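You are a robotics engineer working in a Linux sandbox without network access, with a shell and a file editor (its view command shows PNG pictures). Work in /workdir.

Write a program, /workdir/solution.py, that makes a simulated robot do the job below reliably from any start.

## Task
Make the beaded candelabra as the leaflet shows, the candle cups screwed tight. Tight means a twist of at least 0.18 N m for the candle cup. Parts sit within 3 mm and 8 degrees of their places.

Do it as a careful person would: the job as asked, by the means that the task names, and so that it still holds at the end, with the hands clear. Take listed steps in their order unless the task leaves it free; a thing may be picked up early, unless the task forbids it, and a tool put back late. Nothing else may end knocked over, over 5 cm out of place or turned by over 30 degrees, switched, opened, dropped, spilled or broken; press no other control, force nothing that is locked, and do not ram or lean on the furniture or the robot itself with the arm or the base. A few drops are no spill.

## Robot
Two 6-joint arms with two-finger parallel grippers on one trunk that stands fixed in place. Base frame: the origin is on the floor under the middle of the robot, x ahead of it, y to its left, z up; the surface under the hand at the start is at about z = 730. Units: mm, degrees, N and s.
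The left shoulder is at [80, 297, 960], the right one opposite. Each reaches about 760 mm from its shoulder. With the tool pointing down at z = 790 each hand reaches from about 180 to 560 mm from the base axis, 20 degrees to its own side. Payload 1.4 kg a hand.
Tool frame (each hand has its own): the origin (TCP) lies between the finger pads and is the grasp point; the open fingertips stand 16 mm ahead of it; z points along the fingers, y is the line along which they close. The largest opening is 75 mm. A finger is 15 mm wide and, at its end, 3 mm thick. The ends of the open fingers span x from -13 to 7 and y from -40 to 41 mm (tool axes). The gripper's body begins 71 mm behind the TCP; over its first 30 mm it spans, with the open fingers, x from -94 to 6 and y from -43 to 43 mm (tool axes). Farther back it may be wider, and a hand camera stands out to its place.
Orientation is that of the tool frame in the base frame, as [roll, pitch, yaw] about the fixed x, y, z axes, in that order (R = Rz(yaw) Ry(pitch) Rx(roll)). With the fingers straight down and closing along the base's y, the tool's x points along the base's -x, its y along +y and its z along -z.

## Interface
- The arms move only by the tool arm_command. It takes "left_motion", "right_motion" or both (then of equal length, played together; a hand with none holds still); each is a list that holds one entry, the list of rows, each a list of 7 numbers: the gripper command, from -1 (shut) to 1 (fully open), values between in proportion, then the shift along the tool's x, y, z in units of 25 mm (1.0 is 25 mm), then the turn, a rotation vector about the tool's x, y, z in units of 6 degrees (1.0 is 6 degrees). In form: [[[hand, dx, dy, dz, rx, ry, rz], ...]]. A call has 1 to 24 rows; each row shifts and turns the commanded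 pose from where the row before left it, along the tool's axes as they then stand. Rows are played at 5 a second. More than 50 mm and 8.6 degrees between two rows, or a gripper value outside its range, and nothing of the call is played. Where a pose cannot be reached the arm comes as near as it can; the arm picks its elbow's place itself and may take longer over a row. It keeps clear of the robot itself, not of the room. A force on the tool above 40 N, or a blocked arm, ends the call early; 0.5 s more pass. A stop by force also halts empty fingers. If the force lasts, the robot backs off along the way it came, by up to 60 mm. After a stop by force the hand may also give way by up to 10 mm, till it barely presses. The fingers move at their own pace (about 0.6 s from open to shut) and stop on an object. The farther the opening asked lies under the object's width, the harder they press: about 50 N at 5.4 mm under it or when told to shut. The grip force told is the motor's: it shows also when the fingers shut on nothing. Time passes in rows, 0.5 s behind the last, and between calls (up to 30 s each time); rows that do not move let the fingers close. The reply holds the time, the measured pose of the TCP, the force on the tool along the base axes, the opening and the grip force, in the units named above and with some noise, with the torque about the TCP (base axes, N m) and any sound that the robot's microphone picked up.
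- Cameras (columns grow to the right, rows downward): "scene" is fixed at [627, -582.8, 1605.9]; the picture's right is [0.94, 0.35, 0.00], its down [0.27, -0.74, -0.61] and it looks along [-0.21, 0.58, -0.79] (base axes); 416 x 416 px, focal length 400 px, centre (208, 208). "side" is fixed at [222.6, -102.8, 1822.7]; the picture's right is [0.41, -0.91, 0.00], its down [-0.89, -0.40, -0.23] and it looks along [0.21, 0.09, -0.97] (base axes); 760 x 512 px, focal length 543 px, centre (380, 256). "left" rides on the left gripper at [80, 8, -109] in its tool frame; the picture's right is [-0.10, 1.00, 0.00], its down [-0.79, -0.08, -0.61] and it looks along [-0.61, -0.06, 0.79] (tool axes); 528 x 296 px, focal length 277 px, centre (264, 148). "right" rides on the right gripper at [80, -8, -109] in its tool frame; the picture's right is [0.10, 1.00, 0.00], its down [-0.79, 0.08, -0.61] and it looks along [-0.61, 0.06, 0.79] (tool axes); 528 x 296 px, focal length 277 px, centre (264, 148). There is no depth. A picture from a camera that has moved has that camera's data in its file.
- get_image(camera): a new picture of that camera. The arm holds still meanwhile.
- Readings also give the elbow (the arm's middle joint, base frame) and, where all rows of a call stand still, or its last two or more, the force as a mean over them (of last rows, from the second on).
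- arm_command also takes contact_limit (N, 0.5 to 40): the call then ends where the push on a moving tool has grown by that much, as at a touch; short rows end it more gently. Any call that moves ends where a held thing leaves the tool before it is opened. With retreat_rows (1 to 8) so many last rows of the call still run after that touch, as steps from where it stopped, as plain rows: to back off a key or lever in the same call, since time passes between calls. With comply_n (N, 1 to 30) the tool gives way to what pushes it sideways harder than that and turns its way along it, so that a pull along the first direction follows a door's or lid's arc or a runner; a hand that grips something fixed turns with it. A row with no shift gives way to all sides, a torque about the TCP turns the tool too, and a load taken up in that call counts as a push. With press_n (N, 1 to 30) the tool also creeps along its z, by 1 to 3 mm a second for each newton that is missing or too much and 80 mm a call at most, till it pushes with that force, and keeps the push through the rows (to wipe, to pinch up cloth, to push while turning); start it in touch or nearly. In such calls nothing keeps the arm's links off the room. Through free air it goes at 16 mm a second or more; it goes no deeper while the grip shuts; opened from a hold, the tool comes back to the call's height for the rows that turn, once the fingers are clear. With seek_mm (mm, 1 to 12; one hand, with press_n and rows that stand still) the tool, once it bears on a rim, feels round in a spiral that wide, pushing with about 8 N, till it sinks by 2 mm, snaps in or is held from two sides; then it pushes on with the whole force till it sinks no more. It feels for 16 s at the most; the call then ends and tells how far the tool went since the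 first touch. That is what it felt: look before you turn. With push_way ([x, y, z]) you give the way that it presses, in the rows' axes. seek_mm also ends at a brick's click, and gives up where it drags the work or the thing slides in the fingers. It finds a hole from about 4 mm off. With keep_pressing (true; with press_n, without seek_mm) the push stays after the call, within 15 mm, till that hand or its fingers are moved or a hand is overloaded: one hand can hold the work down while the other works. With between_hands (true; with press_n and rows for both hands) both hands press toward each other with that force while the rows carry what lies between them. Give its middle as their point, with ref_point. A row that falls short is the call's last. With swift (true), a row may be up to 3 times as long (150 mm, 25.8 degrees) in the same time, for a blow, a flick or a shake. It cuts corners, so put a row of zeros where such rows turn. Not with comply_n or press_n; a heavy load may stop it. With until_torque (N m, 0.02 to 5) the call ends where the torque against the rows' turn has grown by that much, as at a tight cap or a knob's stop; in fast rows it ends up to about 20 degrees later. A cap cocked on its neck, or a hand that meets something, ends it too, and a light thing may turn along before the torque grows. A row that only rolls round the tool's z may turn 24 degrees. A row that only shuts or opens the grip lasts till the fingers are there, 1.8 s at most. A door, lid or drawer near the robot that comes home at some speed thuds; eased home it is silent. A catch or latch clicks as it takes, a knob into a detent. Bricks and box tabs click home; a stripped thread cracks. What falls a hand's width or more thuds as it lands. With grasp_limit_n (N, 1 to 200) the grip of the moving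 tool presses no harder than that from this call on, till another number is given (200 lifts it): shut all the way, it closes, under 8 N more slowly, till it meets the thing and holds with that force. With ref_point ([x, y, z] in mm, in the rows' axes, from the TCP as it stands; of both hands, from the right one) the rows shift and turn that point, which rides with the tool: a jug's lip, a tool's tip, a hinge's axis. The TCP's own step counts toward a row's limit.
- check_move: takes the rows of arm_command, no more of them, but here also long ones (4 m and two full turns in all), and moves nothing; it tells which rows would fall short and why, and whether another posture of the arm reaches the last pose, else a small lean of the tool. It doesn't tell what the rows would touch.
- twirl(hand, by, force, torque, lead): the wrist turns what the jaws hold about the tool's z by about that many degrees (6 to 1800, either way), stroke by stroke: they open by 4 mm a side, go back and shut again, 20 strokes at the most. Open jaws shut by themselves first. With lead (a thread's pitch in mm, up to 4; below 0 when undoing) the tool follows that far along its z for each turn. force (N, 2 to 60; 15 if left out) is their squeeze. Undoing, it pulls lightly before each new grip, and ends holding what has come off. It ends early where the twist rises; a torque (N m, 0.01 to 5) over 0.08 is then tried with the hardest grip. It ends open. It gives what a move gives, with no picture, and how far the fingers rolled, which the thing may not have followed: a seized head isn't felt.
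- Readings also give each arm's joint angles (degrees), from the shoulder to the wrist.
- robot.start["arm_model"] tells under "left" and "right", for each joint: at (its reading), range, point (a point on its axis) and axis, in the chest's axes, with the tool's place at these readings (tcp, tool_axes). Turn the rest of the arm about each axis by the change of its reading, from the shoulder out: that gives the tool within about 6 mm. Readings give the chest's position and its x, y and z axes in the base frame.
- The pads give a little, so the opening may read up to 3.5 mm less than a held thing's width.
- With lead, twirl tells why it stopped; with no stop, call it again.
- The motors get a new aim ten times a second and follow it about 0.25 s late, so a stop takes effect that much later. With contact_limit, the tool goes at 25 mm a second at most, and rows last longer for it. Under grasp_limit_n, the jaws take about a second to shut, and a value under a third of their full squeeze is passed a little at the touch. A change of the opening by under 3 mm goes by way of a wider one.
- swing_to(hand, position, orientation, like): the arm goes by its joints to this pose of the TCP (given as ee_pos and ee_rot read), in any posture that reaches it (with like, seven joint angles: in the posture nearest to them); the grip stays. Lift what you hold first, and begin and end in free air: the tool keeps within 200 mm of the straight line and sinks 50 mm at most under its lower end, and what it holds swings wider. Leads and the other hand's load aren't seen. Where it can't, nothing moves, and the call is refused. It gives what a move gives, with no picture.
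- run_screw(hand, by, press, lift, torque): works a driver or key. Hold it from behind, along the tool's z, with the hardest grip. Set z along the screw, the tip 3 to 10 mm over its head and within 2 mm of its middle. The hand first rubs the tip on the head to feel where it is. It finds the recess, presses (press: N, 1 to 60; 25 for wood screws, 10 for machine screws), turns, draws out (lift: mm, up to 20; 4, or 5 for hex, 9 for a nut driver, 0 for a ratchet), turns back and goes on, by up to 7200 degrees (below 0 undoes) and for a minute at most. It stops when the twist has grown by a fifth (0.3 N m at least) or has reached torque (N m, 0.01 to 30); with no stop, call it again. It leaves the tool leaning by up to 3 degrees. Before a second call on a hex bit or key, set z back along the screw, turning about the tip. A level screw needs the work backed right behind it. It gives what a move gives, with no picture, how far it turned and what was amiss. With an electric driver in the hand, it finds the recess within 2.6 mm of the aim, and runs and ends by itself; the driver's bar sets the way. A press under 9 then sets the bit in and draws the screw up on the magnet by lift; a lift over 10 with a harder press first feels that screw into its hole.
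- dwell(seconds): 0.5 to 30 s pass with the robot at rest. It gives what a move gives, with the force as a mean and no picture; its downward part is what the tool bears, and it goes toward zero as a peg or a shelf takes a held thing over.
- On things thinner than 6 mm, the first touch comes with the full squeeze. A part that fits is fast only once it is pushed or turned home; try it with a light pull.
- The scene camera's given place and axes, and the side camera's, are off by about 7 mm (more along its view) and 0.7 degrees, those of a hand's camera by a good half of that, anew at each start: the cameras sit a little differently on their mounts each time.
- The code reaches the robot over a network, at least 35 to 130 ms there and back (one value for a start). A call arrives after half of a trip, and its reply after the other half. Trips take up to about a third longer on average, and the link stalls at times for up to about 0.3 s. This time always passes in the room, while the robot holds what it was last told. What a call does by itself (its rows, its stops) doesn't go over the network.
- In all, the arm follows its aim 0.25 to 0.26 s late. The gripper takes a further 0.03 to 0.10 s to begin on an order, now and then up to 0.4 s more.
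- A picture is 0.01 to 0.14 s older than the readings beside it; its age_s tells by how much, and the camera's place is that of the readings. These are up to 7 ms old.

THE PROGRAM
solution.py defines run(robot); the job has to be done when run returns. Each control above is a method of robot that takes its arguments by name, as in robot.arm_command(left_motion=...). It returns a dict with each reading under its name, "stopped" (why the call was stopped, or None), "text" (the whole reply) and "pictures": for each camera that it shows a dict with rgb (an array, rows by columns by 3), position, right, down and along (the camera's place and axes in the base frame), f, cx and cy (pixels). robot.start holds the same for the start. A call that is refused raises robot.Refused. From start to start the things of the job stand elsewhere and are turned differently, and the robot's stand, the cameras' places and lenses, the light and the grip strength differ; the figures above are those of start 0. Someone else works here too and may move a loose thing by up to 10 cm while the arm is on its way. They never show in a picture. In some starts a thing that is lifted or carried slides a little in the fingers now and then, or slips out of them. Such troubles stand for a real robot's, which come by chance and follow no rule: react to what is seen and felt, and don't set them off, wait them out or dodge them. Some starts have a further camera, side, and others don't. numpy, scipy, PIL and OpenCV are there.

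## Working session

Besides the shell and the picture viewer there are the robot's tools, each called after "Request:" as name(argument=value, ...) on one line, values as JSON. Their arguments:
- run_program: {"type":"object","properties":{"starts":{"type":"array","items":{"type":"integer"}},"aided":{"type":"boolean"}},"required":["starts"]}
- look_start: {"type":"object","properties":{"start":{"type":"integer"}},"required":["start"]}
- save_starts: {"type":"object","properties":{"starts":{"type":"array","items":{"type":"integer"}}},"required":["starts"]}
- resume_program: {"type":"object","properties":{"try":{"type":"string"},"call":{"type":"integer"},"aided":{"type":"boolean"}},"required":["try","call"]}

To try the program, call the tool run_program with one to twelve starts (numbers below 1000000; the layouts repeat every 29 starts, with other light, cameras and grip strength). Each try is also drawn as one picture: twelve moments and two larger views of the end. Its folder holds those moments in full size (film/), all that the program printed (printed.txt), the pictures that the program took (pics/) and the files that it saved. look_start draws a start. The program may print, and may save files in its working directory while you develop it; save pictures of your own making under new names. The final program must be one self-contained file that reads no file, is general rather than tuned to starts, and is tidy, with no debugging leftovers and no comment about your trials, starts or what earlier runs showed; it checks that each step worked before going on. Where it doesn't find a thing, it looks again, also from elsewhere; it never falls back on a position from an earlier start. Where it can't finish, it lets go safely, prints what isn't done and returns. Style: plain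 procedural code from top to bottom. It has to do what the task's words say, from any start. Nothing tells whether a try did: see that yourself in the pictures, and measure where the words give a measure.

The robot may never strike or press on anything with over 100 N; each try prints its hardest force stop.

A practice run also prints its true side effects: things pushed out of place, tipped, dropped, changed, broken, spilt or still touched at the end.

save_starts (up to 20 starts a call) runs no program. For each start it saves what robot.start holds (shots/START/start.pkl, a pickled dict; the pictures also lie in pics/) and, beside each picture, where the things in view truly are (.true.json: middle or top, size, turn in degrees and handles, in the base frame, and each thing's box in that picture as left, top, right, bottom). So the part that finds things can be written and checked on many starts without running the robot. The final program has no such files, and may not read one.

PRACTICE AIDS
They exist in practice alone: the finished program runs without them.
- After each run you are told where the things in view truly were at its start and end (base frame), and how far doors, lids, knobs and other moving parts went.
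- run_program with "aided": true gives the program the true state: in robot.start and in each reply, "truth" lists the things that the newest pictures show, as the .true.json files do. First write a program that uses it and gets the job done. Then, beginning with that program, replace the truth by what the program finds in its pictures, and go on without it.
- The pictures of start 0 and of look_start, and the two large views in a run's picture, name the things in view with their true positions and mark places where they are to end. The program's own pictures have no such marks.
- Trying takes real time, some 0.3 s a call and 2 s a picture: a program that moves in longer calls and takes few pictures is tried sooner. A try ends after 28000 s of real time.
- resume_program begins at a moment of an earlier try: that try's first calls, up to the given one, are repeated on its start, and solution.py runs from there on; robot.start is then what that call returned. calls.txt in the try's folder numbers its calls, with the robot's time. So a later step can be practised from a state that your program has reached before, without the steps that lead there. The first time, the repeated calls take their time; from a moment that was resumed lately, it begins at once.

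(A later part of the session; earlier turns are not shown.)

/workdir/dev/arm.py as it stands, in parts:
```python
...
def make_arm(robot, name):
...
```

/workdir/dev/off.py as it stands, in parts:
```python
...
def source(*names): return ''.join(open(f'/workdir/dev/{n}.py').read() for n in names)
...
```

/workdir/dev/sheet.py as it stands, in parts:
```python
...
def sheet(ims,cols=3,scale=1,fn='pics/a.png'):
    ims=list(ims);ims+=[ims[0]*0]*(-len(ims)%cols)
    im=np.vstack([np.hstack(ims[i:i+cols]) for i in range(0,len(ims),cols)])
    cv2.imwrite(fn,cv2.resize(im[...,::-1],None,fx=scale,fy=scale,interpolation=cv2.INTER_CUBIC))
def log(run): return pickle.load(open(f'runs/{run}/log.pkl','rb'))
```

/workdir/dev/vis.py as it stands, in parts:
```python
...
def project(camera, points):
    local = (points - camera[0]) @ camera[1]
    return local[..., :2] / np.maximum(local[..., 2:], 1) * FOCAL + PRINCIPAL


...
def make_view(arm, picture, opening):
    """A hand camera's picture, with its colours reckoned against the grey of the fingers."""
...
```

```bash
cd /workdir; cat dev/job.py dev/dbg.py dev/x1.py; cat dev/off.py
```

```text
# ---------------------------------------------------------------- handling

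# The leaflet's steps 2 to 9, as parts and their rods (1 left, 0 middle, -1 right).
STEPS = [("blue", 1), ("blue", -1), ("green", 0), ("white", 1), ("white", -1), ("white", 0),
         ("orange", 1), ("orange", -1), ("red", 0), ("orange", 0), ("red", 0), ("blue", 0),
         ("dish", 1), ("dish", -1), ("dish", 0), ("cup", 1), ("cup", -1), ("cup", 0)]
# Places to try round the seen one when a hole misses the rod: ahead and aside, in steps.
PROBES = [(0, 0), (1, 0), (-1, 0), (2, 0), (-2, 0), (0.5, 0.8), (0.5, -0.8), (-0.5, 0.8), (-0.5, -0.8), (3, 0), (-3, 0)]
TIGHT = 0.25


def holding(arm, kind):
    return width(arm) > 1.6 * min(SHAPES[kind].radius, SHAPES[kind].half) and arm.grip < 0


def steer(arm, point, goal, **options):
    """Move so that a point of the tool frame comes to a goal, allowing for how the arm now trails its aim."""
    p, R = pose_now(arm)
    return line(arm, pose_aimed(arm)[0] + goal - p - R @ point, **options)


def sink(arm, depth, force, pace=5):
    """Go straight down until something is touched. Tells whether it was."""
    return bool(line(arm, pose_aimed(arm)[0] - depth * UP, pace=pace, contact_limit=force))


def withdraw(arm, up, back):
    p, R = pose_aimed(arm)
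    return line(arm, p + up * UP - back * ahead_of(R), pace=15)


def take(job, way):
    """Take a part as planned. Gives it as held, or None after noting what is different."""
    arm, part = way.arm, way.part
    engage(job, arm)
    arm.grip = jaw_gap(part.kind) / 37.5 - 1
    travel(job, arm, joints_for(arm, *hover_pose(*way.pose)))
    seen = look_closely(job, arm, part)
    job.parts = [other for other in job.parts if other is not part] + [seen] * bool(seen)
    if seen is None:
        search(job, part.centre)
        return None
    pose = grasp_pose(seen, way.heading, way.tilt, way.lift)
    if np.linalg.norm(seen.centre - part.centre) > 7 or abs(seen.axis @ part.axis) < 0.95 or pose is None:
        return None
    p, R = pose
    seen.failures += 1
    halt = line(arm, p + 4 * UP, R, pace=5, contact_limit=15 + 5 * seen.failures) or steer(arm, np.zeros(3), p)
    if not halt:
        set_grip(arm, 0)
        if holding(arm, part.kind) and width(arm) < 2 * SHAPES[part.kind].radius + 3:
            p, R = pose_now(arm)
            job.parts.pop()
            job.held = SimpleNamespace(kind=part.kind, centre=(seen.centre - p) @ R * [1, 0, 1], axis=seen.axis @ R,
                                       tilt=way.tilt, failures=seen.failures)
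            withdraw(arm, 40, 15)
            return job.held
    set_grip(arm, jaw_gap(part.kind))
    withdraw(arm, 40, 15)
    return None


def let_go(job, arm, held, up, back):
    set_grip(arm, jaw_gap(held.kind), rows=2)
    job.held = None
    withdraw(arm, up, back)


def put_down(job, arm, held):
    """Set the held part down where both arms reach it, upright if that can be done."""
    pose = plan_put(job, arm, held)
    if pose is not None:
        travel(job, arm, joints_for(arm, *hover_pose(*pose)), load=24)
        if holding(arm, held.kind):
            line(arm, pose[0] + 10 * UP, pose[1], pace=10)
    if holding(arm, held.kind):
        sink(arm, 14 if pose else pose_now(arm)[0][2] - TABLE, 6, pace=2 if pose else 5)
    p, R = pose_now(arm)
    kept, axis = holding(arm, held.kind), R @ held.axis
    let_go(job, arm, held, 40, 15)
    if not kept:
        return search(job, np.append(p[:2], TRAY_TOP))
    axis = UP if lean_of(held.kind, axis) < 45 else np.round(axis, 1) / np.linalg.norm(np.round(axis, 1))
    centre = p + R @ held.centre
    centre[2] = ground(job.base, centre)[0] + rest_height(held.kind, axis)
    job.parts.append(SimpleNamespace(kind=held.kind, centre=centre, axis=axis, failures=0))


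def thread(job, arm, held, rod, heading):
    """Bring the held part's hole over a rod and onto its tip. Gives the tip's place, or None if it didn't go on."""
    form, R = SHAPES[held.kind], attitude(heading, held.tilt)
    tip, ahead = rod_point(job.base, rod, ROD_TIP[rod]), ahead_of(R)
    p = tip + (form.half + 12) * UP - R @ held.centre
    entry = joints_for(arm, p + 12 * UP - 25 * ahead, R)
    if entry is None or travel(job, arm, entry, load=24) or line(arm, p, R, pace=10):
        return None
    for count, probe in enumerate(PROBES):
        if not holding(arm, held.kind):
            return None
        view = take_view(arm)
        if see_held(view, held) < 0.3 or lean_of(held.kind, R @ held.axis) > 9:
            return None
        tip, sure = see_rod(job, view, rod, held)
        if sure < 0.2:
            job.doubt = True
            return None
        foot = held.centre - form.half * held.axis * np.sign((R @ held.axis)[2])
        goal = tip + about(2, heading) @ [*probe, 0] * (1.4 if held.kind == "cup" else 1.9)
        for height in (8, 5, 3.5, 2.5):
            steer(arm, foot, goal + height * UP)
            p, R_now = pose_now(arm)
            if height < 6 and np.hypot(*(p + R_now @ foot - goal)[:2]) < 0.4:
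                break
        sink(arm, height + 10, 8 + count / 2, pace=2)
        p, R_now = pose_now(arm)
        if (tip - p - R_now @ foot)[2] > 3.5 and holding(arm, held.kind):
            return tip
        line(arm, pose_aimed(arm)[0] + (tip + 14 * UP - p - R_now @ foot) * UP, pace=8)
    return None


def lower(job, arm, held, rod, tip):
    """Take a threaded part down its rod as far as the hand has room, and let it go."""
    p, R = pose_now(arm)
    seat = seat_height(job, held.kind, rod) + tip[2] - ROD_TIP[rod]
    depths = np.linspace(0, max((p + R @ held.centre)[2] - seat - 1, 0), 30)
    gaps = clearance(job, [(p - depth * UP, R) for depth in depths], hand_spheres(jaw_gap(held.kind)),
                     obstacles(job, but=rod))
    depth = depths[max(np.cumprod(gaps > min(4, gaps[0] - 1)).sum() - 1, 0)]
    if depth > 1.5:
        sink(arm, depth, 12)
    let_go(job, arm, held, 5, 35)


def height_seen(job, arm, kind, rod):
    """How far above its place a part shows on a rod, or None if it doesn't show there."""
    view, seat = take_view(arm), seat_height(job, kind, rod)
    heights = np.arange(seat, ROD_TIP[rod] + SHAPES[kind].half, 4)
    found = [match(view, kind, rod_point(job.base, rod, height), reach=3) for height in heights]
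    score, centre = max((f for f in found if f), key=lambda f: f[0], default=(0, None))
    return centre[2] - seat if score > 0.3 else None


def stroke_plan(job, arm, rod, tilt, offset, heading):
    """The run of headings round one at which the hand can hold a cup on its rod, in falling order."""
    heights = seat_height(job, "cup", rod) + np.array([0, 6])
    spheres, boxes, run = hand_spheres(jaw_gap("cup")), obstacles(job, but=rod), []
    for way in (1, -1):
        for count in range(way < 0, 9):
            poses = [rod_pose(job, rod, height, heading + 8 * way * count, tilt, offset) for height in heights]
            if not reachable(arm, poses) or clearance(job, poses, spheres, boxes).min() < 4:
                break
            run.append(heading + 8 * way * count)
    return sorted(run, reverse=True)


def turn_cup(arm, place, headings, tilt, offset, **options):
    """Carry the hand round a cup's axis through some headings, ending at the height of place."""
    p, R = pose_aimed(arm)
    start = p[2] + offset[2]
    path = [joints_for(arm, np.append(place[:2], height) - about(2, heading) @ offset, attitude(heading, tilt))
            for heading, height in zip(headings, np.linspace(start, place[2], len(headings)))]
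    return play(arm, [forward(arm, q) for q in itertools.takewhile(lambda q: q is not None, path)], **options)


def screw(job, arm, held, rod):
    """Turn a cup that sits on its thread, stroke by stroke, until it twice resists the tightening torque."""
    p, R = pose_now(arm)
    place, heading = p + R @ held.centre, heading_of(pose_aimed(arm)[1])
    offset = (place - p) @ about(2, heading)
    run = [other for other in stroke_plan(job, arm, rod, held.tilt, offset, heading) if other <= heading] or [heading]
    turn_cup(arm, place - 2 * UP, run, held.tilt, offset, until_torque=TIGHT)
    turned = heading - heading_of(pose_now(arm)[1])
    set_grip(arm, 38, rows=2)
    job.held = None
    radial = bearing(arm, place)
    choices = [(tilt, grip_offset("cup", UP, tilt)) for tilt in TILTS[:-2]]
    run, tilt, offset = max(((stroke_plan(job, arm, rod, *choice, radial), *choice) for choice in choices),
                            key=lambda plan: len(plan[0]) - abs(plan[1] - held.tilt) / 30)
    line(arm, place - about(2, radial) @ offset, attitude(radial, tilt))
    stops, tight = 0, False
    while len(run) > 2 and turned < 2000 and stops < 5 and not tight:
        level = place - min(turned / 360, 4) * UP
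        heading = heading_of(pose_aimed(arm)[1])
        turn_cup(arm, level, [other for other in run[::-1] if other > heading] or run[:1], tilt, offset)
        set_grip(arm, 0)
        if not holding(arm, "cup"):
            break
        heading = heading_of(pose_now(arm)[1])
        headings = run[1:] if turned + run[0] - run[-1] < 1260 else np.arange(run[0] - 4, run[-1] - 1, -4)
        halt = turn_cup(arm, level - 1.5 * UP, headings, tilt, offset, until_torque=TIGHT)
        angle = heading - heading_of(pose_now(arm)[1])
        turned += angle
        stops = stops + 1 if halt else 0
        tight = stops > 1 and "torque" in halt and angle < 25
        set_grip(arm, 38, rows=2)
    line(arm, place - about(2, radial) @ offset, attitude(radial, tilt))
    let_go(job, arm, held, 10, 35)
    return tight


def fit_part(job, kind, rod):
    """Get one part of this kind to its place on a rod. Tells whether it is there."""
    for _ in range(14):
        if kind in missing(job) and all(part.kind != kind for part in job.parts):
            search(job, rod_point(job.base, rod, TRAY_TOP))
        way = plan_direct(job, kind, rod) or plan_shift(job, kind)
        if way is None:
            return False
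        arm, held = way.arm, take(job, way)
        if held is None:
            continue
        tip = thread(job, arm, held, rod, way.onto.heading) if way.onto else None
        if tip is None:
            put_down(job, arm, held)
            continue
        if kind == "cup":
            done = screw(job, arm, held, rod)
        else:
            lower(job, arm, held, rod, tip)
            done = True
        height_seen(job, arm, kind, rod)
        job.stacks[rod].append(kind)
        return done
    return False


def run(robot):
    job = SimpleNamespace(arms=[make_arm(robot, name) for name in ("left", "right")], busy=None, held=None,
                          stacks={rod: [] for rod in ROD_TIP})
    if not any(calibrate(job, survey(job, shift)) for shift in (0, 1)):
        print("Not done: the candelabra's base was not found.")
        return
    for kind, rod in STEPS:
        if not fit_part(job, kind, rod):
            print("Not done:", kind, rod)
            break
    engage(job, None)


# ======== development logging
import pickle,sys,time,traceback,copy
np.set_printoptions(precision=1,suppress=True,linewidth=220,sign=' ')
LOG=[];CALLS=[];FILE=open('out.txt','w');STATE=SimpleNamespace(t=0,job=None,n=0,truth=None)
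NAME={'blue':'blue','gree':'green','red ':'red','oran':'orange','whit':'white','drip':'dish','cand':'cup'}
def say(*a): print(f'{STATE.t:6.1f} #{STATE.n}',*a,file=FILE,flush=True)
class Spy:
    def __init__(s,robot): s.robot=robot;s.start=robot.start;s.Refused=robot.Refused
    def arm_command(s,**k):
        r=s.robot.arm_command(**k);STATE.t=r['time'];STATE.n+=1
        extra=[l for l in r['text'].split('\n') if not l.startswith(('left','right','time','chest','stopped'))]
        if extra: say('TEXT',extra)
        return r
    def get_image(s,**k):
        r=s.robot.get_image(**k);STATE.n+=1;STATE.truth=r.get('truth');STATE.pic=r['pictures'][k['camera']];return r
def true_of(kind,c):
    T=[x for x in STATE.truth or [] if NAME.get(x['name'][:4])==kind]
    x=min(T,key=lambda x:np.linalg.norm(x['centre']-c),default=None)
    return '' if x is None or np.linalg.norm(x['centre']-c)>40 else f"err {c-x['centre']} tilt {x['tilt']}"
def snap(job):
    if job is None or not hasattr(job,'parts'): return None
    return dict(base=job.base,leaflet=job.leaflet,stacks=copy.deepcopy(job.stacks),held=copy.deepcopy(job.held),parts=[(p.kind,p.centre.copy(),p.axis.copy()) for p in job.parts])
def wrap(name,after):
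    f=globals()[name]
    def g(*a,**k):
        r=f(*a,**k);after(r,*a,**k);return r
    globals()[name]=g
def caller(): 
    f=sys._getframe(1);o=[]
    while f: 
        if f.f_code.co_name not in('g','<lambda>','a_play','a_view','line','swing','<genexpr>','<listcomp>'): o.append(f.f_code.co_name)
        f=f.f_back
    return '<'.join(o[:2])
def a_play(r,arm,poses,**k):
    n=arm.name;CALLS.append(dict(who=caller(),name=n,aim=inverse(arm,*arm.aim),goal=inverse(arm,*poses[-1]) if poses else None,q=joints_now(arm),F=arm.reply[n+'_wrist_force'],M=arm.reply[n+'_moment'],w=width(arm),t=STATE.t,stop=r,k=k))
    if r: say('  stop',caller(),r[:95],'p',pose_now(arm)[0],'F',arm.reply[n+'_wrist_force'],'w',width(arm))
def a_view(v,arm):
    LOG.append(dict(who=caller(),name=arm.name,pic={k:(cv2.imencode('.png',x)[1] if k=='rgb' else x) for k,x in STATE.pic.items()},w=v.opening,errors=arm.errors,truth=STATE.truth,job=snap(STATE.job),t=STATE.t));v.index=len(LOG)-1
def a_cal(r,job,views):
    STATE.job=job;say('calibrated',r,snap(job) and (job.base,job.leaflet,missing(job),[(p.kind,round(float(p.score),2)) for p in job.parts[-3:]]));[say('  ',a.errors) for a in job.arms]
def a_plan(w,job,kind,*rod):
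    say('PLAN',kind,rod,w and f'{w.arm.name} {w.part.centre} h{w.heading:.0f} t{w.tilt} lift {w.lift} cost {w.cost:.1f} onto {w.onto and round(w.onto.heading)}')
def a_look(r,job,arm,part): say(f' look v{len(LOG)-1}',r and f'{r.score:.2f} moved {r.centre-part.centre} axis {r.axis} {true_of(r.kind,r.centre)}')
def a_take(r,job,way): say(' take',r and f'{r.centre} w {width(way.arm)}')
def a_held(r,view,held):
    p,R=view.tool;say(f' held v{view.index} {r:.2f}',held.centre,'lean',np.degrees((R@held.axis)[:2]),true_of(held.kind,p+R@held.centre))
def a_rod(r,job,view,rod,held):
    d=r[0]-rod_point(job.base,rod,ROD_TIP[rod]);say(f' rod {r[1]:.2f}',d,'hl',d@about(2,heading_of(view.tool[1])));STATE.tip=r[0]
def a_sink(r,arm,depth,force,pace=5):
    h=STATE.job.held;p,R=pose_now(arm)
    if h and hasattr(STATE,'tip'): say(f' sink {depth:.0f}',bool(r),'foot-tip',(p+R@(h.centre-SHAPES[h.kind].half*h.axis)-STATE.tip)@about(2,heading_of(R)),'F',arm.reply[arm.name+'_wrist_force'])
def a_turn(r,arm,place,headings,tilt,offset,**k):
    if k: p,R=pose_now(arm);say(f' stroke t{tilt} {headings[0]:.0f}..{headings[-1]:.0f} at {heading_of(R):.0f}',p+about(2,heading_of(R))@offset-place,'F',arm.reply[arm.name+'_wrist_force'],'M',arm.reply[arm.name+'_moment'],width(arm))
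def a_seen(r,job,arm,kind,rod): say(f' seen v{len(LOG)-1}',r,true_of(kind,rod_point(job.base,rod,seat_height(job,kind,rod))))
for n,f in dict(play=a_play,take_view=a_view,calibrate=a_cal,plan_direct=a_plan,plan_shift=a_plan,look_closely=a_look,take=a_take,see_held=a_held,see_rod=a_rod,sink=a_sink,turn_cup=a_turn,height_seen=a_seen,
    search=lambda r,job,near:say('SEARCHED',near,missing(job),[(p.kind,p.centre,p.axis,round(float(getattr(p,'score',0)),2)) for p in job.parts[-1:]]),
    plan_put=lambda r,job,arm,held:say('PUT',r and (r[0],round(heading_of(r[1])),r[1]@held.axis)),
    screw=lambda r,*a:say('SCREWED',r),fit_part=lambda r,job,kind,rod:say('== FIT',kind,rod,r,f'cpu {time.process_time():.0f}')).items(): wrap(n,f)
real_run=run
def run(robot):
    try: experiment(Spy(robot))
    except Exception: say(traceback.format_exc());print(traceback.format_exc()[-300:])
    finally: pickle.dump(dict(views=LOG,calls=CALLS,start={k:v for k,v in robot.start.items() if k!='truth'}),open('log.pkl','wb'));print('end',STATE.t,STATE.job and STATE.job.stacks)
def experiment(robot): real_run(robot)
def experiment(robot):
    STEPS[:]={1:[("blue",1),("white",1),("dish",-1)],21:[("green",0),("red",0),("orange",1)]}[which(robot)]
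    real_run(robot)
import sys;sys.path.insert(0,'dev')
import pickle,time,os,common
def source(*names): return ''.join(open(f'/workdir/dev/{n}.py').read() for n in names)
NAME={'blue':'blue','gree':'green','red ':'red','oran':'orange','whit':'white','drip':'dish','cand':'cup'}
S009=(1,3,5,6,11,15,16,18,21,27,31,36)
def load9(s,G):
    from types import SimpleNamespace
    import numpy as np
    L=pickle.load(open(f'/workdir/runs/009_start{s}/log.pkl','rb'));rob=SimpleNamespace(start=L[-1]['start'])
    A={n:G['make_arm'](rob,n) for n in('left','right')}
    V=[G['make_view'](A[x['name']],x['pic'],75) for x in L[:-1]]
    T=[(NAME[x['name'][:4]],np.array(x['centre']),x['tilt']) for x in common.load(s)[1]]
    return list(A.values()),V,T
def draw(G,view,items,im=None):
    import cv2,numpy as np
    im=view.rgb.copy() if im is None else im;k=im.shape[1]/528
    for kind,c,*ax in items:
        if (c-view.camera[0])@view.camera[1][:,2]<60: continue
        for (P,W),col in zip(G['outline'](view.camera,kind,c,*ax),((255,0,255),(0,255,255))):
            for u in (G['project'](view.camera,P)+.5)*k-.5:
                if (abs(u)<3000).all(): cv2.circle(im,(int(round(u[0]*8)),int(round(u[1]*8))),int(3*k),col,-1,cv2.LINE_AA,3)
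    return im
```

```bash
cd /workdir; cat runs/010_start1/out.txt; echo; cat runs/010_start21/out.txt; cat dev/v5.py dev/sheet.py dev/common.py; ls runs/010_start1
```

```text
  57.8 #56 calibrated True (array([531.1, -56.1,   0.1]), array([ 159., -165.,  252.]), {}, [('orange', 0.91), ('white', 0.91), ('white', 0.81)])
  57.8 #56    [-0.4  0.4  0.4  1.7 -0.4  4.7 -0.  -0.4 -0.   0.1 -0.8 -0.2  0.1  0.2 -0.  -0.5 -0.1  0.7  0.1  0.5  3.  -2.6 -9.6 -0.1 -0.1 -0.2]
  57.8 #56    [ 0.3  0.4  0.8  0.4 -1.   3.4  0.   0.4  0.4 -0.  -1.1  0.2  0.1 -0.  -0.2 -0.5  0.1  0.5  0.   0.4  0.1 -1.1  0.8 -0.3 -0.3  0.1]
  57.8 #56 PLAN blue (1,) left [457.1 -48.2 749.4] h-41 t32 lift 0 cost 1.5 onto -31
  68.3 #58  look v26 1.10 moved [-1.1  1.  -0.2] axis [ 0.  0.  1.] err [-1.1 -0.2  0.2] tilt 0
  73.6 #62  take [ 2.1 -0.   8.4] w 25.8
  77.2 #66  held v27 1.03 [ 3.3  0.1  8.9] lean [-0.5  0.2] err [-2.7 -2.4 -0.8] tilt 1
  77.2 #66  rod 0.64 [-2.7 -2.2 -1.4] hl [-1.3 -3.2 -1.4]
  80.7 #69   stop sink<thread stopped in row 6 (left hand): the force on the tool changed by as much as was asked; the comman p [ 527.9   20.7  849.6] F [-0.6, 1.1, 0.1] w 25.8
  80.7 #69  sink 15 True foot-tip [ 1.3  0.7 -0.4] F [-0.6, 1.1, 0.1]
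  81.7 #71  held v28 1.05 [ 3.4  0.1  8.7] lean [-0.5  0.3] err [-1.8 -1.1 -0.2] tilt 1
  81.7 #71  rod 0.65 [-1.9 -1.  -0.9] hl [-1.2 -1.8 -0.9]
  86.5 #76   stop sink<thread stopped in row 5 (left hand): the force on the tool changed by as much as was asked; the comman p [ 529.5   21.5  849.9] F [-2.1, 1.7, -0.4] w 25.8
  86.5 #76  sink 12 True foot-tip [ 2.1  0.8 -0.4] F [-2.1, 1.7, -0.4]
  87.5 #78  held v29 1.04 [ 3.5  0.1  8.6] lean [-0.7  0.3] err [-1.8 -1.1  0.8] tilt 1
  87.5 #78  rod 0.65 [-1.2 -0.4 -0.5] hl [-0.9 -0.9 -0.5]
  92.7 #83  sink 12 False foot-tip [-0.5 -0.  -8. ] F [-0.2, -0.8, -0.4]
  95.9 #84  sink 62 False foot-tip [ -1.2  -0.4 -71.4] F [-3.0, 2.7, 2.8]
  98.2 #87  seen v30 -0.05556178580116011 err [ 0.9 -1.1 -0.5] tilt 0
  98.2 #87 == FIT blue 1 True cpu 9
  98.2 #87 PLAN white (1,) left [ 578.6  160.2  745. ] h-15 t32 lift 0 cost -1.1 onto -31
 102.2 #90  look v31 0.65 moved [-3.6 -1.9 -0. ] axis [ 0.  0.  1.] err [-3.  -2.6 -0. ] tilt 0
 107.5 #94  take [ 3.1 -0.  13.1] w 24.3
 111.2 #98  held v32 0.90 [  3.2   0.3  13.4] lean [-0.4  0.1] err [-2.9  0.9  0.5] tilt 0
 111.2 #98  rod 0.63 [-1.1 -0.2 -1.1] hl [-0.9 -0.7 -1.1]
 115.6 #102   stop sink<thread stopped in row 7 (left hand): the force on the tool changed by as much as was asked; the comman p [ 524.5   24.1  849.3] F [-1.9, 1.3, 0.7] w 24.3
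 115.6 #102  sink 14 True foot-tip [-1.4 -0.4 -0.1] F [-1.9, 1.3, 0.7]
 116.6 #104  held v33 0.92 [  3.1   0.3  13.4] lean [-0.  0.] err [-2.9 -1.1  0.8] tilt 0
 116.6 #104  rod 0.64 [-1.8 -1.3 -0.5] hl [-0.9 -2.1 -0.5]
 121.7 #109   stop sink<thread stopped in row 6 (left hand): the force on the tool changed by as much as was asked; the comman p [ 527.2   22.5  849.7] F [0.7, -0.7, 1.5] w 24.3
 121.7 #109  sink 12 True foot-tip [ 1.9  0.9 -0.4] F [0.7, -0.7, 1.5]
 122.6 #111  held v34 0.92 [  3.1   0.2  13.5] lean [ 0.3  0.1] err [-3.1 -1.3  1.1] tilt 0
 122.6 #111  rod 0.64 [-1.6 -1.1 -0.3] hl [-0.8 -1.7 -0.3]
 126.9 #115   stop sink<thread stopped in row 6 (left hand): the force on the tool changed by as much as was asked; the comman p [ 523.8   23.6  848.4] F [-1.5, 1.3, 0.2] w 24.3
 126.9 #115  sink 14 True foot-tip [-1.7 -0.3 -1.9] F [-1.5, 1.3, 0.2]
 127.8 #117  held v35 0.94 [  3.1   0.2  13.5] lean [ 0.2  0.2] err [-2.4 -0.9  1. ] tilt 0
 127.8 #117  rod 0.63 [-1.5 -0.9 -0.2] hl [-0.9 -1.5 -0.2]
 132.7 #122   stop sink<thread stopped in row 5 (left hand): the force on the tool changed by as much as was asked; the comman p [ 528.9   20.3  850.8] F [1.2, -0.3, -0.3] w 24.3
 132.7 #122  sink 12 True foot-tip [ 4.5 -0.8  0.3] F [1.2, -0.3, -0.3]
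 133.7 #124  held v36 0.94 [  3.    0.2  13.6] lean [ 0.4  0.2] err [-3.2 -1.7  0.7] tilt 0
 133.7 #124  rod 0.64 [-2.4 -2.1 -0.2] hl [-1.1 -3.  -0.2]
 137.6 #127  sink 15 False foot-tip [-2.7 -0.1 -6.2] F [0.8, -0.6, 1.5]
 140.0 #128  sink 43 False foot-tip [ -2.9  -0.1 -50.6] F [0.6, -0.1, 3.0]
 142.3 #131  seen v37 -0.12397986034250152 err [ 0.9 -1.1 -1. ] tilt 0
 142.3 #131 == FIT white 1 True cpu 10
 142.3 #131 PLAN dish (-1,) right [ 536.2 -207.5  743.6] h47 t38 lift 0 cost -0.1 onto 19
 148.8 #134  look v38 1.09 moved [-0.5  1.  -0.5] axis [ 0.  0.  1.] err [-1.3 -0.6 -0.9] tilt 0
 154.6 #138  take [  1.5   0.   15.2] w 42.6
 158.3 #142  held v39 0.98 [ 0.4 -0.8 14.9] lean [ 2.   0.7] err [-0.9 -0.9 -1.3] tilt 0
 158.3 #142  rod 0.57 [-2.1  1.3 -1.8] hl [-1.6  2.  -1.8]
 163.0 #147   stop sink<thread stopped in row 4 (right hand): the force on the tool changed by as much as was asked; the comma p [ 520.9 -133.9  847.5] F [-0.3, -1.2, 0.7] w 42.6
 163.0 #147  sink 12 True foot-tip [ 0.6  0.8  0.9] F [-0.3, -1.2, 0.7]
 164.0 #149  held v40 1.08 [ 0.2 -0.2 15. ] lean [ 2.7  1.1] err [-1.5  0.3  0.1] tilt 0
 164.0 #149  rod 0.57 [-2.2  1.7 -0.3] hl [-1.5  2.4 -0.3]
 168.9 #154   stop sink<thread stopped in row 5 (right hand): the force on the tool changed by as much as was asked; the comma p [ 524.7 -133.3  848.2] F [-1.1, -0.7, 1.1] w 42.6
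 168.9 #154  sink 12 True foot-tip [ 4.4  0.2  0. ] F [-1.1, -0.7, 1.1]
 169.8 #156  held v41 1.11 [ 0.2 -0.1 15.3] lean [ 2.7  1. ] err [-0.6 -0.2  0.2] tilt 0
 169.8 #156  rod 0.56 [-1.5  1.  -0.4] hl [-1.1  1.4 -0.4]
 175.2 #161  sink 12 False foot-tip [ -1.8  -1.2 -10.8] F [-0.2, -0.3, -0.8]
 178.2 #162  sink 60 False foot-tip [ -1.7  -0.5 -70.3] F [-0.2, 0.1, 0.9]
 180.5 #165  seen v42 0.5201454757685724 err [ 1.2 -1.1 -1. ] tilt 0
 180.5 #165 == FIT dish -1 True cpu 12

  56.7 #56 calibrated True (array([580.4,  -3.5,   0.2]), array([ 168., -189.,  228.]), {}, [('white', 0.9), ('orange', 0.86), ('white', 0.76)])
  56.7 #56    [ 0.2  0.6  0.5 -3.2 -1.4 -1.   0.1 -0.9 -0.6  0.1 -0.4  0.1  0.   0.   0.  -0.3  0.1  0.4  0.3  0.3 -6.5 -0.7 -2.6  0.1  0.  -0.3]
  56.7 #56    [ 0.1  0.6  0.3 -0.4  0.8 -1.1 -0.1  0.9  0.7 -0.2 -0.4  0.2  0.   0.1  0.  -0.2  0.1  0.4  0.2  0.2 -5.9 -2.2  0.1 -0.2  0.1  0.5]
  56.7 #56 PLAN green (0,) right [ 690.8 -321.9  741.9] h48 t56 lift 5 cost 12.6 onto 30
  66.2 #58  look v26 0.89 moved [-0.5  0.1 -0.5] axis [ 0.  0.  1.] err [-0.7  0.1 -1.6] tilt 0
  71.3 #62  take [ 6.4 -0.  16.6] w 27.3
  75.2 #65  held v27 1.09 [ 6.6 -0.5 17.3] lean [ 1.1  0.4] err [-2.8 -0.2 -2.2] tilt 1
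  75.2 #65  rod 0.57 [-0.5  1.  -1.8] hl [ 0.   1.1 -1.8]
  79.5 #69  sink 14 False foot-tip [ 6.1  0.4 -0.8] F [-3.8, -3.7, 3.5]
  80.5 #71  held v28 1.07 [ 6.4 -0.4 17.8] lean [ 2.   1.1] err [-3.3  1.7 -1.3] tilt 1
  80.5 #71  rod 0.61 [-1.6  2.7 -0.7] hl [-0.1  3.2 -0.7]
  85.6 #76  sink 12 False foot-tip [ 7.   0.2 -1.9] F [-2.4, -1.3, 3.9]
  86.6 #78  held v29 1.10 [ 6.2 -0.4 18.2] lean [ 1.9  1.2] err [-2.7  2.2 -1.1] tilt 2
  86.6 #78  rod 0.63 [-1.5  2.6 -2.4] hl [-0.   3.  -2.4]
  91.7 #83  sink 12 False foot-tip [ 3.9 -1.4  0.4] F [-2.0, -2.5, 6.5]
  92.7 #85  held v30 1.07 [ 6.1 -0.3 18.6] lean [ 1.8  1.2] err [-2.4  2.6 -1.7] tilt 2
  92.7 #85  rod 0.64 [-1.7  2.6  1.8] hl [-0.2  3.2  1.8]
  97.8 #90  sink 12 False foot-tip [ 8.1 -0.1 -4.2] F [-0.4, 0.0, 2.6]
 104.4 #92  sink 132 False foot-tip [  14.6    0.9 -132.2] F [2.3, 0.4, 0.5]
 106.7 #95  seen v31 None 
 106.7 #95 == FIT green 0 True cpu 9
 106.7 #95 PLAN red (0,) right [ 352.5 -171.2  740.1] h24 t38 lift 0 cost 0.5 onto 30
 110.5 #98  look v32 0.73 moved [-0.8 -1.   0.4] axis [ 0.  0.  1.] err [-0.3 -0.2  0.6] tilt 0
 115.7 #102  take [ 2.5  0.   8.3] w 26.2
 120.4 #106  held v33 0.82 [ 1.9 -0.4  7.9] lean [ 0.3 -0.1] err [-1.2  3.3 -1.5] tilt 0
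 120.4 #106  rod 0.53 [-2.2  1.8 -2.2] hl [-1.1  2.6 -2.2]
 125.1 #110  sink 14 False foot-tip [ -0.7   0.4 -11.5] F [1.5, 1.5, 0.2]
 129.0 #111  sink 82 False foot-tip [ -0.2   0.3 -91.6] F [-3.2, -2.4, -0.4]
 131.3 #114  seen v34 None err [  0.4   0.5  25. ] tilt 0
 131.3 #114 == FIT red 0 True cpu 10
 131.3 #114 PLAN orange (1,) left [ 420.4  328.5  742.1] h5 t32 lift 0 cost -2.3 onto -23
 138.5 #118  look v35 0.84 moved [-0.1  0.1  0.3] axis [ 0.  0.  1.] err [-0.7  1.5  0.3] tilt 0
 143.7 #122  take [ 3.7  0.   9.3] w 20.2
 147.3 #125  held v36 0.81 [ 3.2  0.   8.9] lean [ 0.1  0. ] err [-0.1 -0.2 -2.2] tilt 0
 147.3 #125  rod 0.52 [-1.  -0.8 -2. ] hl [-0.6 -1.2 -2. ]
 152.6 #130  sink 12 False foot-tip [ 0.3 -0.6 -8.7] F [0.2, -0.8, 1.8]
 155.9 #131  sink 62 False foot-tip [  0.6   0.8 -70.4] F [2.4, -0.9, 5.0]
 158.3 #134  seen v37 -2.421858742258337 err [ 0.2  1.5 -1. ] tilt 0
 158.3 #134 == FIT orange 1 True cpu 10
from off import *
exec(source('arm','mov','vis','cal'))
from sheet import sheet
def loaded(s):
    A,V,T=load9(s,globals());E,base,P,tips=pickle.load(open(f'runs/009_start{s}/cal.pkl','rb'))
    for a,e in zip(A,E): a.errors=e
    for v in V: settle_view(v)
    return A,V,T,base
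if __name__=='__main__':
  ims=[]
  for s in(1,11,15):
    A,V,T,base=loaded(s)
    g,c=from_above(V,'pale',ground(base,GRID)[0]+12)
    th=cv2.morphologyEx(c,cv2.MORPH_TOPHAT,np.ones((11,11)))
    for im in(c*255,th*1200):
        im=np.dstack([np.clip(im,0,255).astype(np.uint8)]*3).copy()
        for k,C,_ in T:
            if k=='white': cv2.circle(im,(int((C[1]+580)/3),int((C[0]-220)/3)),9,(255,0,0))
        ims.append(im)
  sheet(ims,2,2)
import pickle,cv2,numpy as np,sys
def sheet(ims,cols=3,scale=1,fn='pics/a.png'):
    ims=list(ims);ims+=[ims[0]*0]*(-len(ims)%cols)
    im=np.vstack([np.hstack(ims[i:i+cols]) for i in range(0,len(ims),cols)])
    cv2.imwrite(fn,cv2.resize(im[...,::-1],None,fx=scale,fy=scale,interpolation=cv2.INTER_CUBIC))
def log(run): return pickle.load(open(f'runs/{run}/log.pkl','rb'))
import json,pickle,numpy as np,cv2
def load(i):
    s=pickle.load(open(f'/workdir/shots/{i}/start.pkl','rb'))
    t={}
    for c in ['scene','side','left','right']:
        try:
            for x in json.load(open(f'/workdir/shots/{i}/pics/000_{c}.true.json'))['things']:
                t[(x['name'],tuple(x['centre']))]=x
        except FileNotFoundError: pass
    return s,list(t.values())
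calls.txt
film
film.png
log.pkl
out.txt
pics
printed.txt
solution.py
```

View /workdir/start0/pics/000_scene.png

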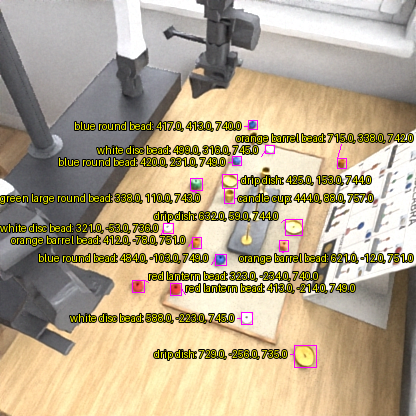

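```bash
cd /workdir; cat > dev/lg.py <<'EOF'
from off import *
exec(source('arm','mov','vis','cal','plan','sv','job'))
from sheet import sheet
np.set_printoptions(precision=1,suppress=True,linewidth=220,sign=' ')
def load(run):
    L=pickle.load(open(f'/workdir/runs/{run}/log.pkl','rb'));rob=SimpleNamespace(start=L['start'])
    L['arms']={n:make_arm(rob,n) for n in('left','right')};return L
def view_of(L,i):
    x=L['views'][i];a=L['arms'][x['name']];a.errors=x['errors']
    pic=dict(x['pic']);pic['rgb']=cv2.imdecode(pic['rgb'],1)
    v=make_view(a,pic,x['w']);v.x=x
    j=x['job']
    v.job=j and SimpleNamespace(**{**j,'parts':[SimpleNamespace(kind=k,centre=c,axis=ax,failures=0) for k,c,ax in j['parts']]},arms=list(L['arms'].values()),busy=a)
    return v
def dots(v,im,P,col,k,org=(0,0),r=1.0):
    for u in (project(v.camera,P)+.5-org)*k-.5:
        if (abs(u)<3000).all(): cv2.circle(im,(int(round(u[0]*8)),int(round(u[1]*8))),int(8*r),col,-1,cv2.LINE_AA,3)
def crop(v,c,w,h,k):
    u=project(v.camera,c);x0=int(np.clip(u[0]-w/2,0,528-w));y0=int(np.clip(u[1]-h/2,0,296-h))
    return cv2.resize(v.rgb[y0:y0+h,x0:x0+w],None,fx=k,fy=k,interpolation=cv2.INTER_CUBIC),np.array([x0,y0])
EOF
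cat > dev/w1.py <<'EOF'
from lg import *
ims=[]
for run,idx in(('010_start1',(27,32,39)),('010_start21',(27,33,36))):
    L=load(run)
    for i in idx:
        v=view_of(L,i);ims.append(v.rgb)
sheet(ims,2,1.5)
EOF
python3 dev/w1.py
```

```text
(no output)
```

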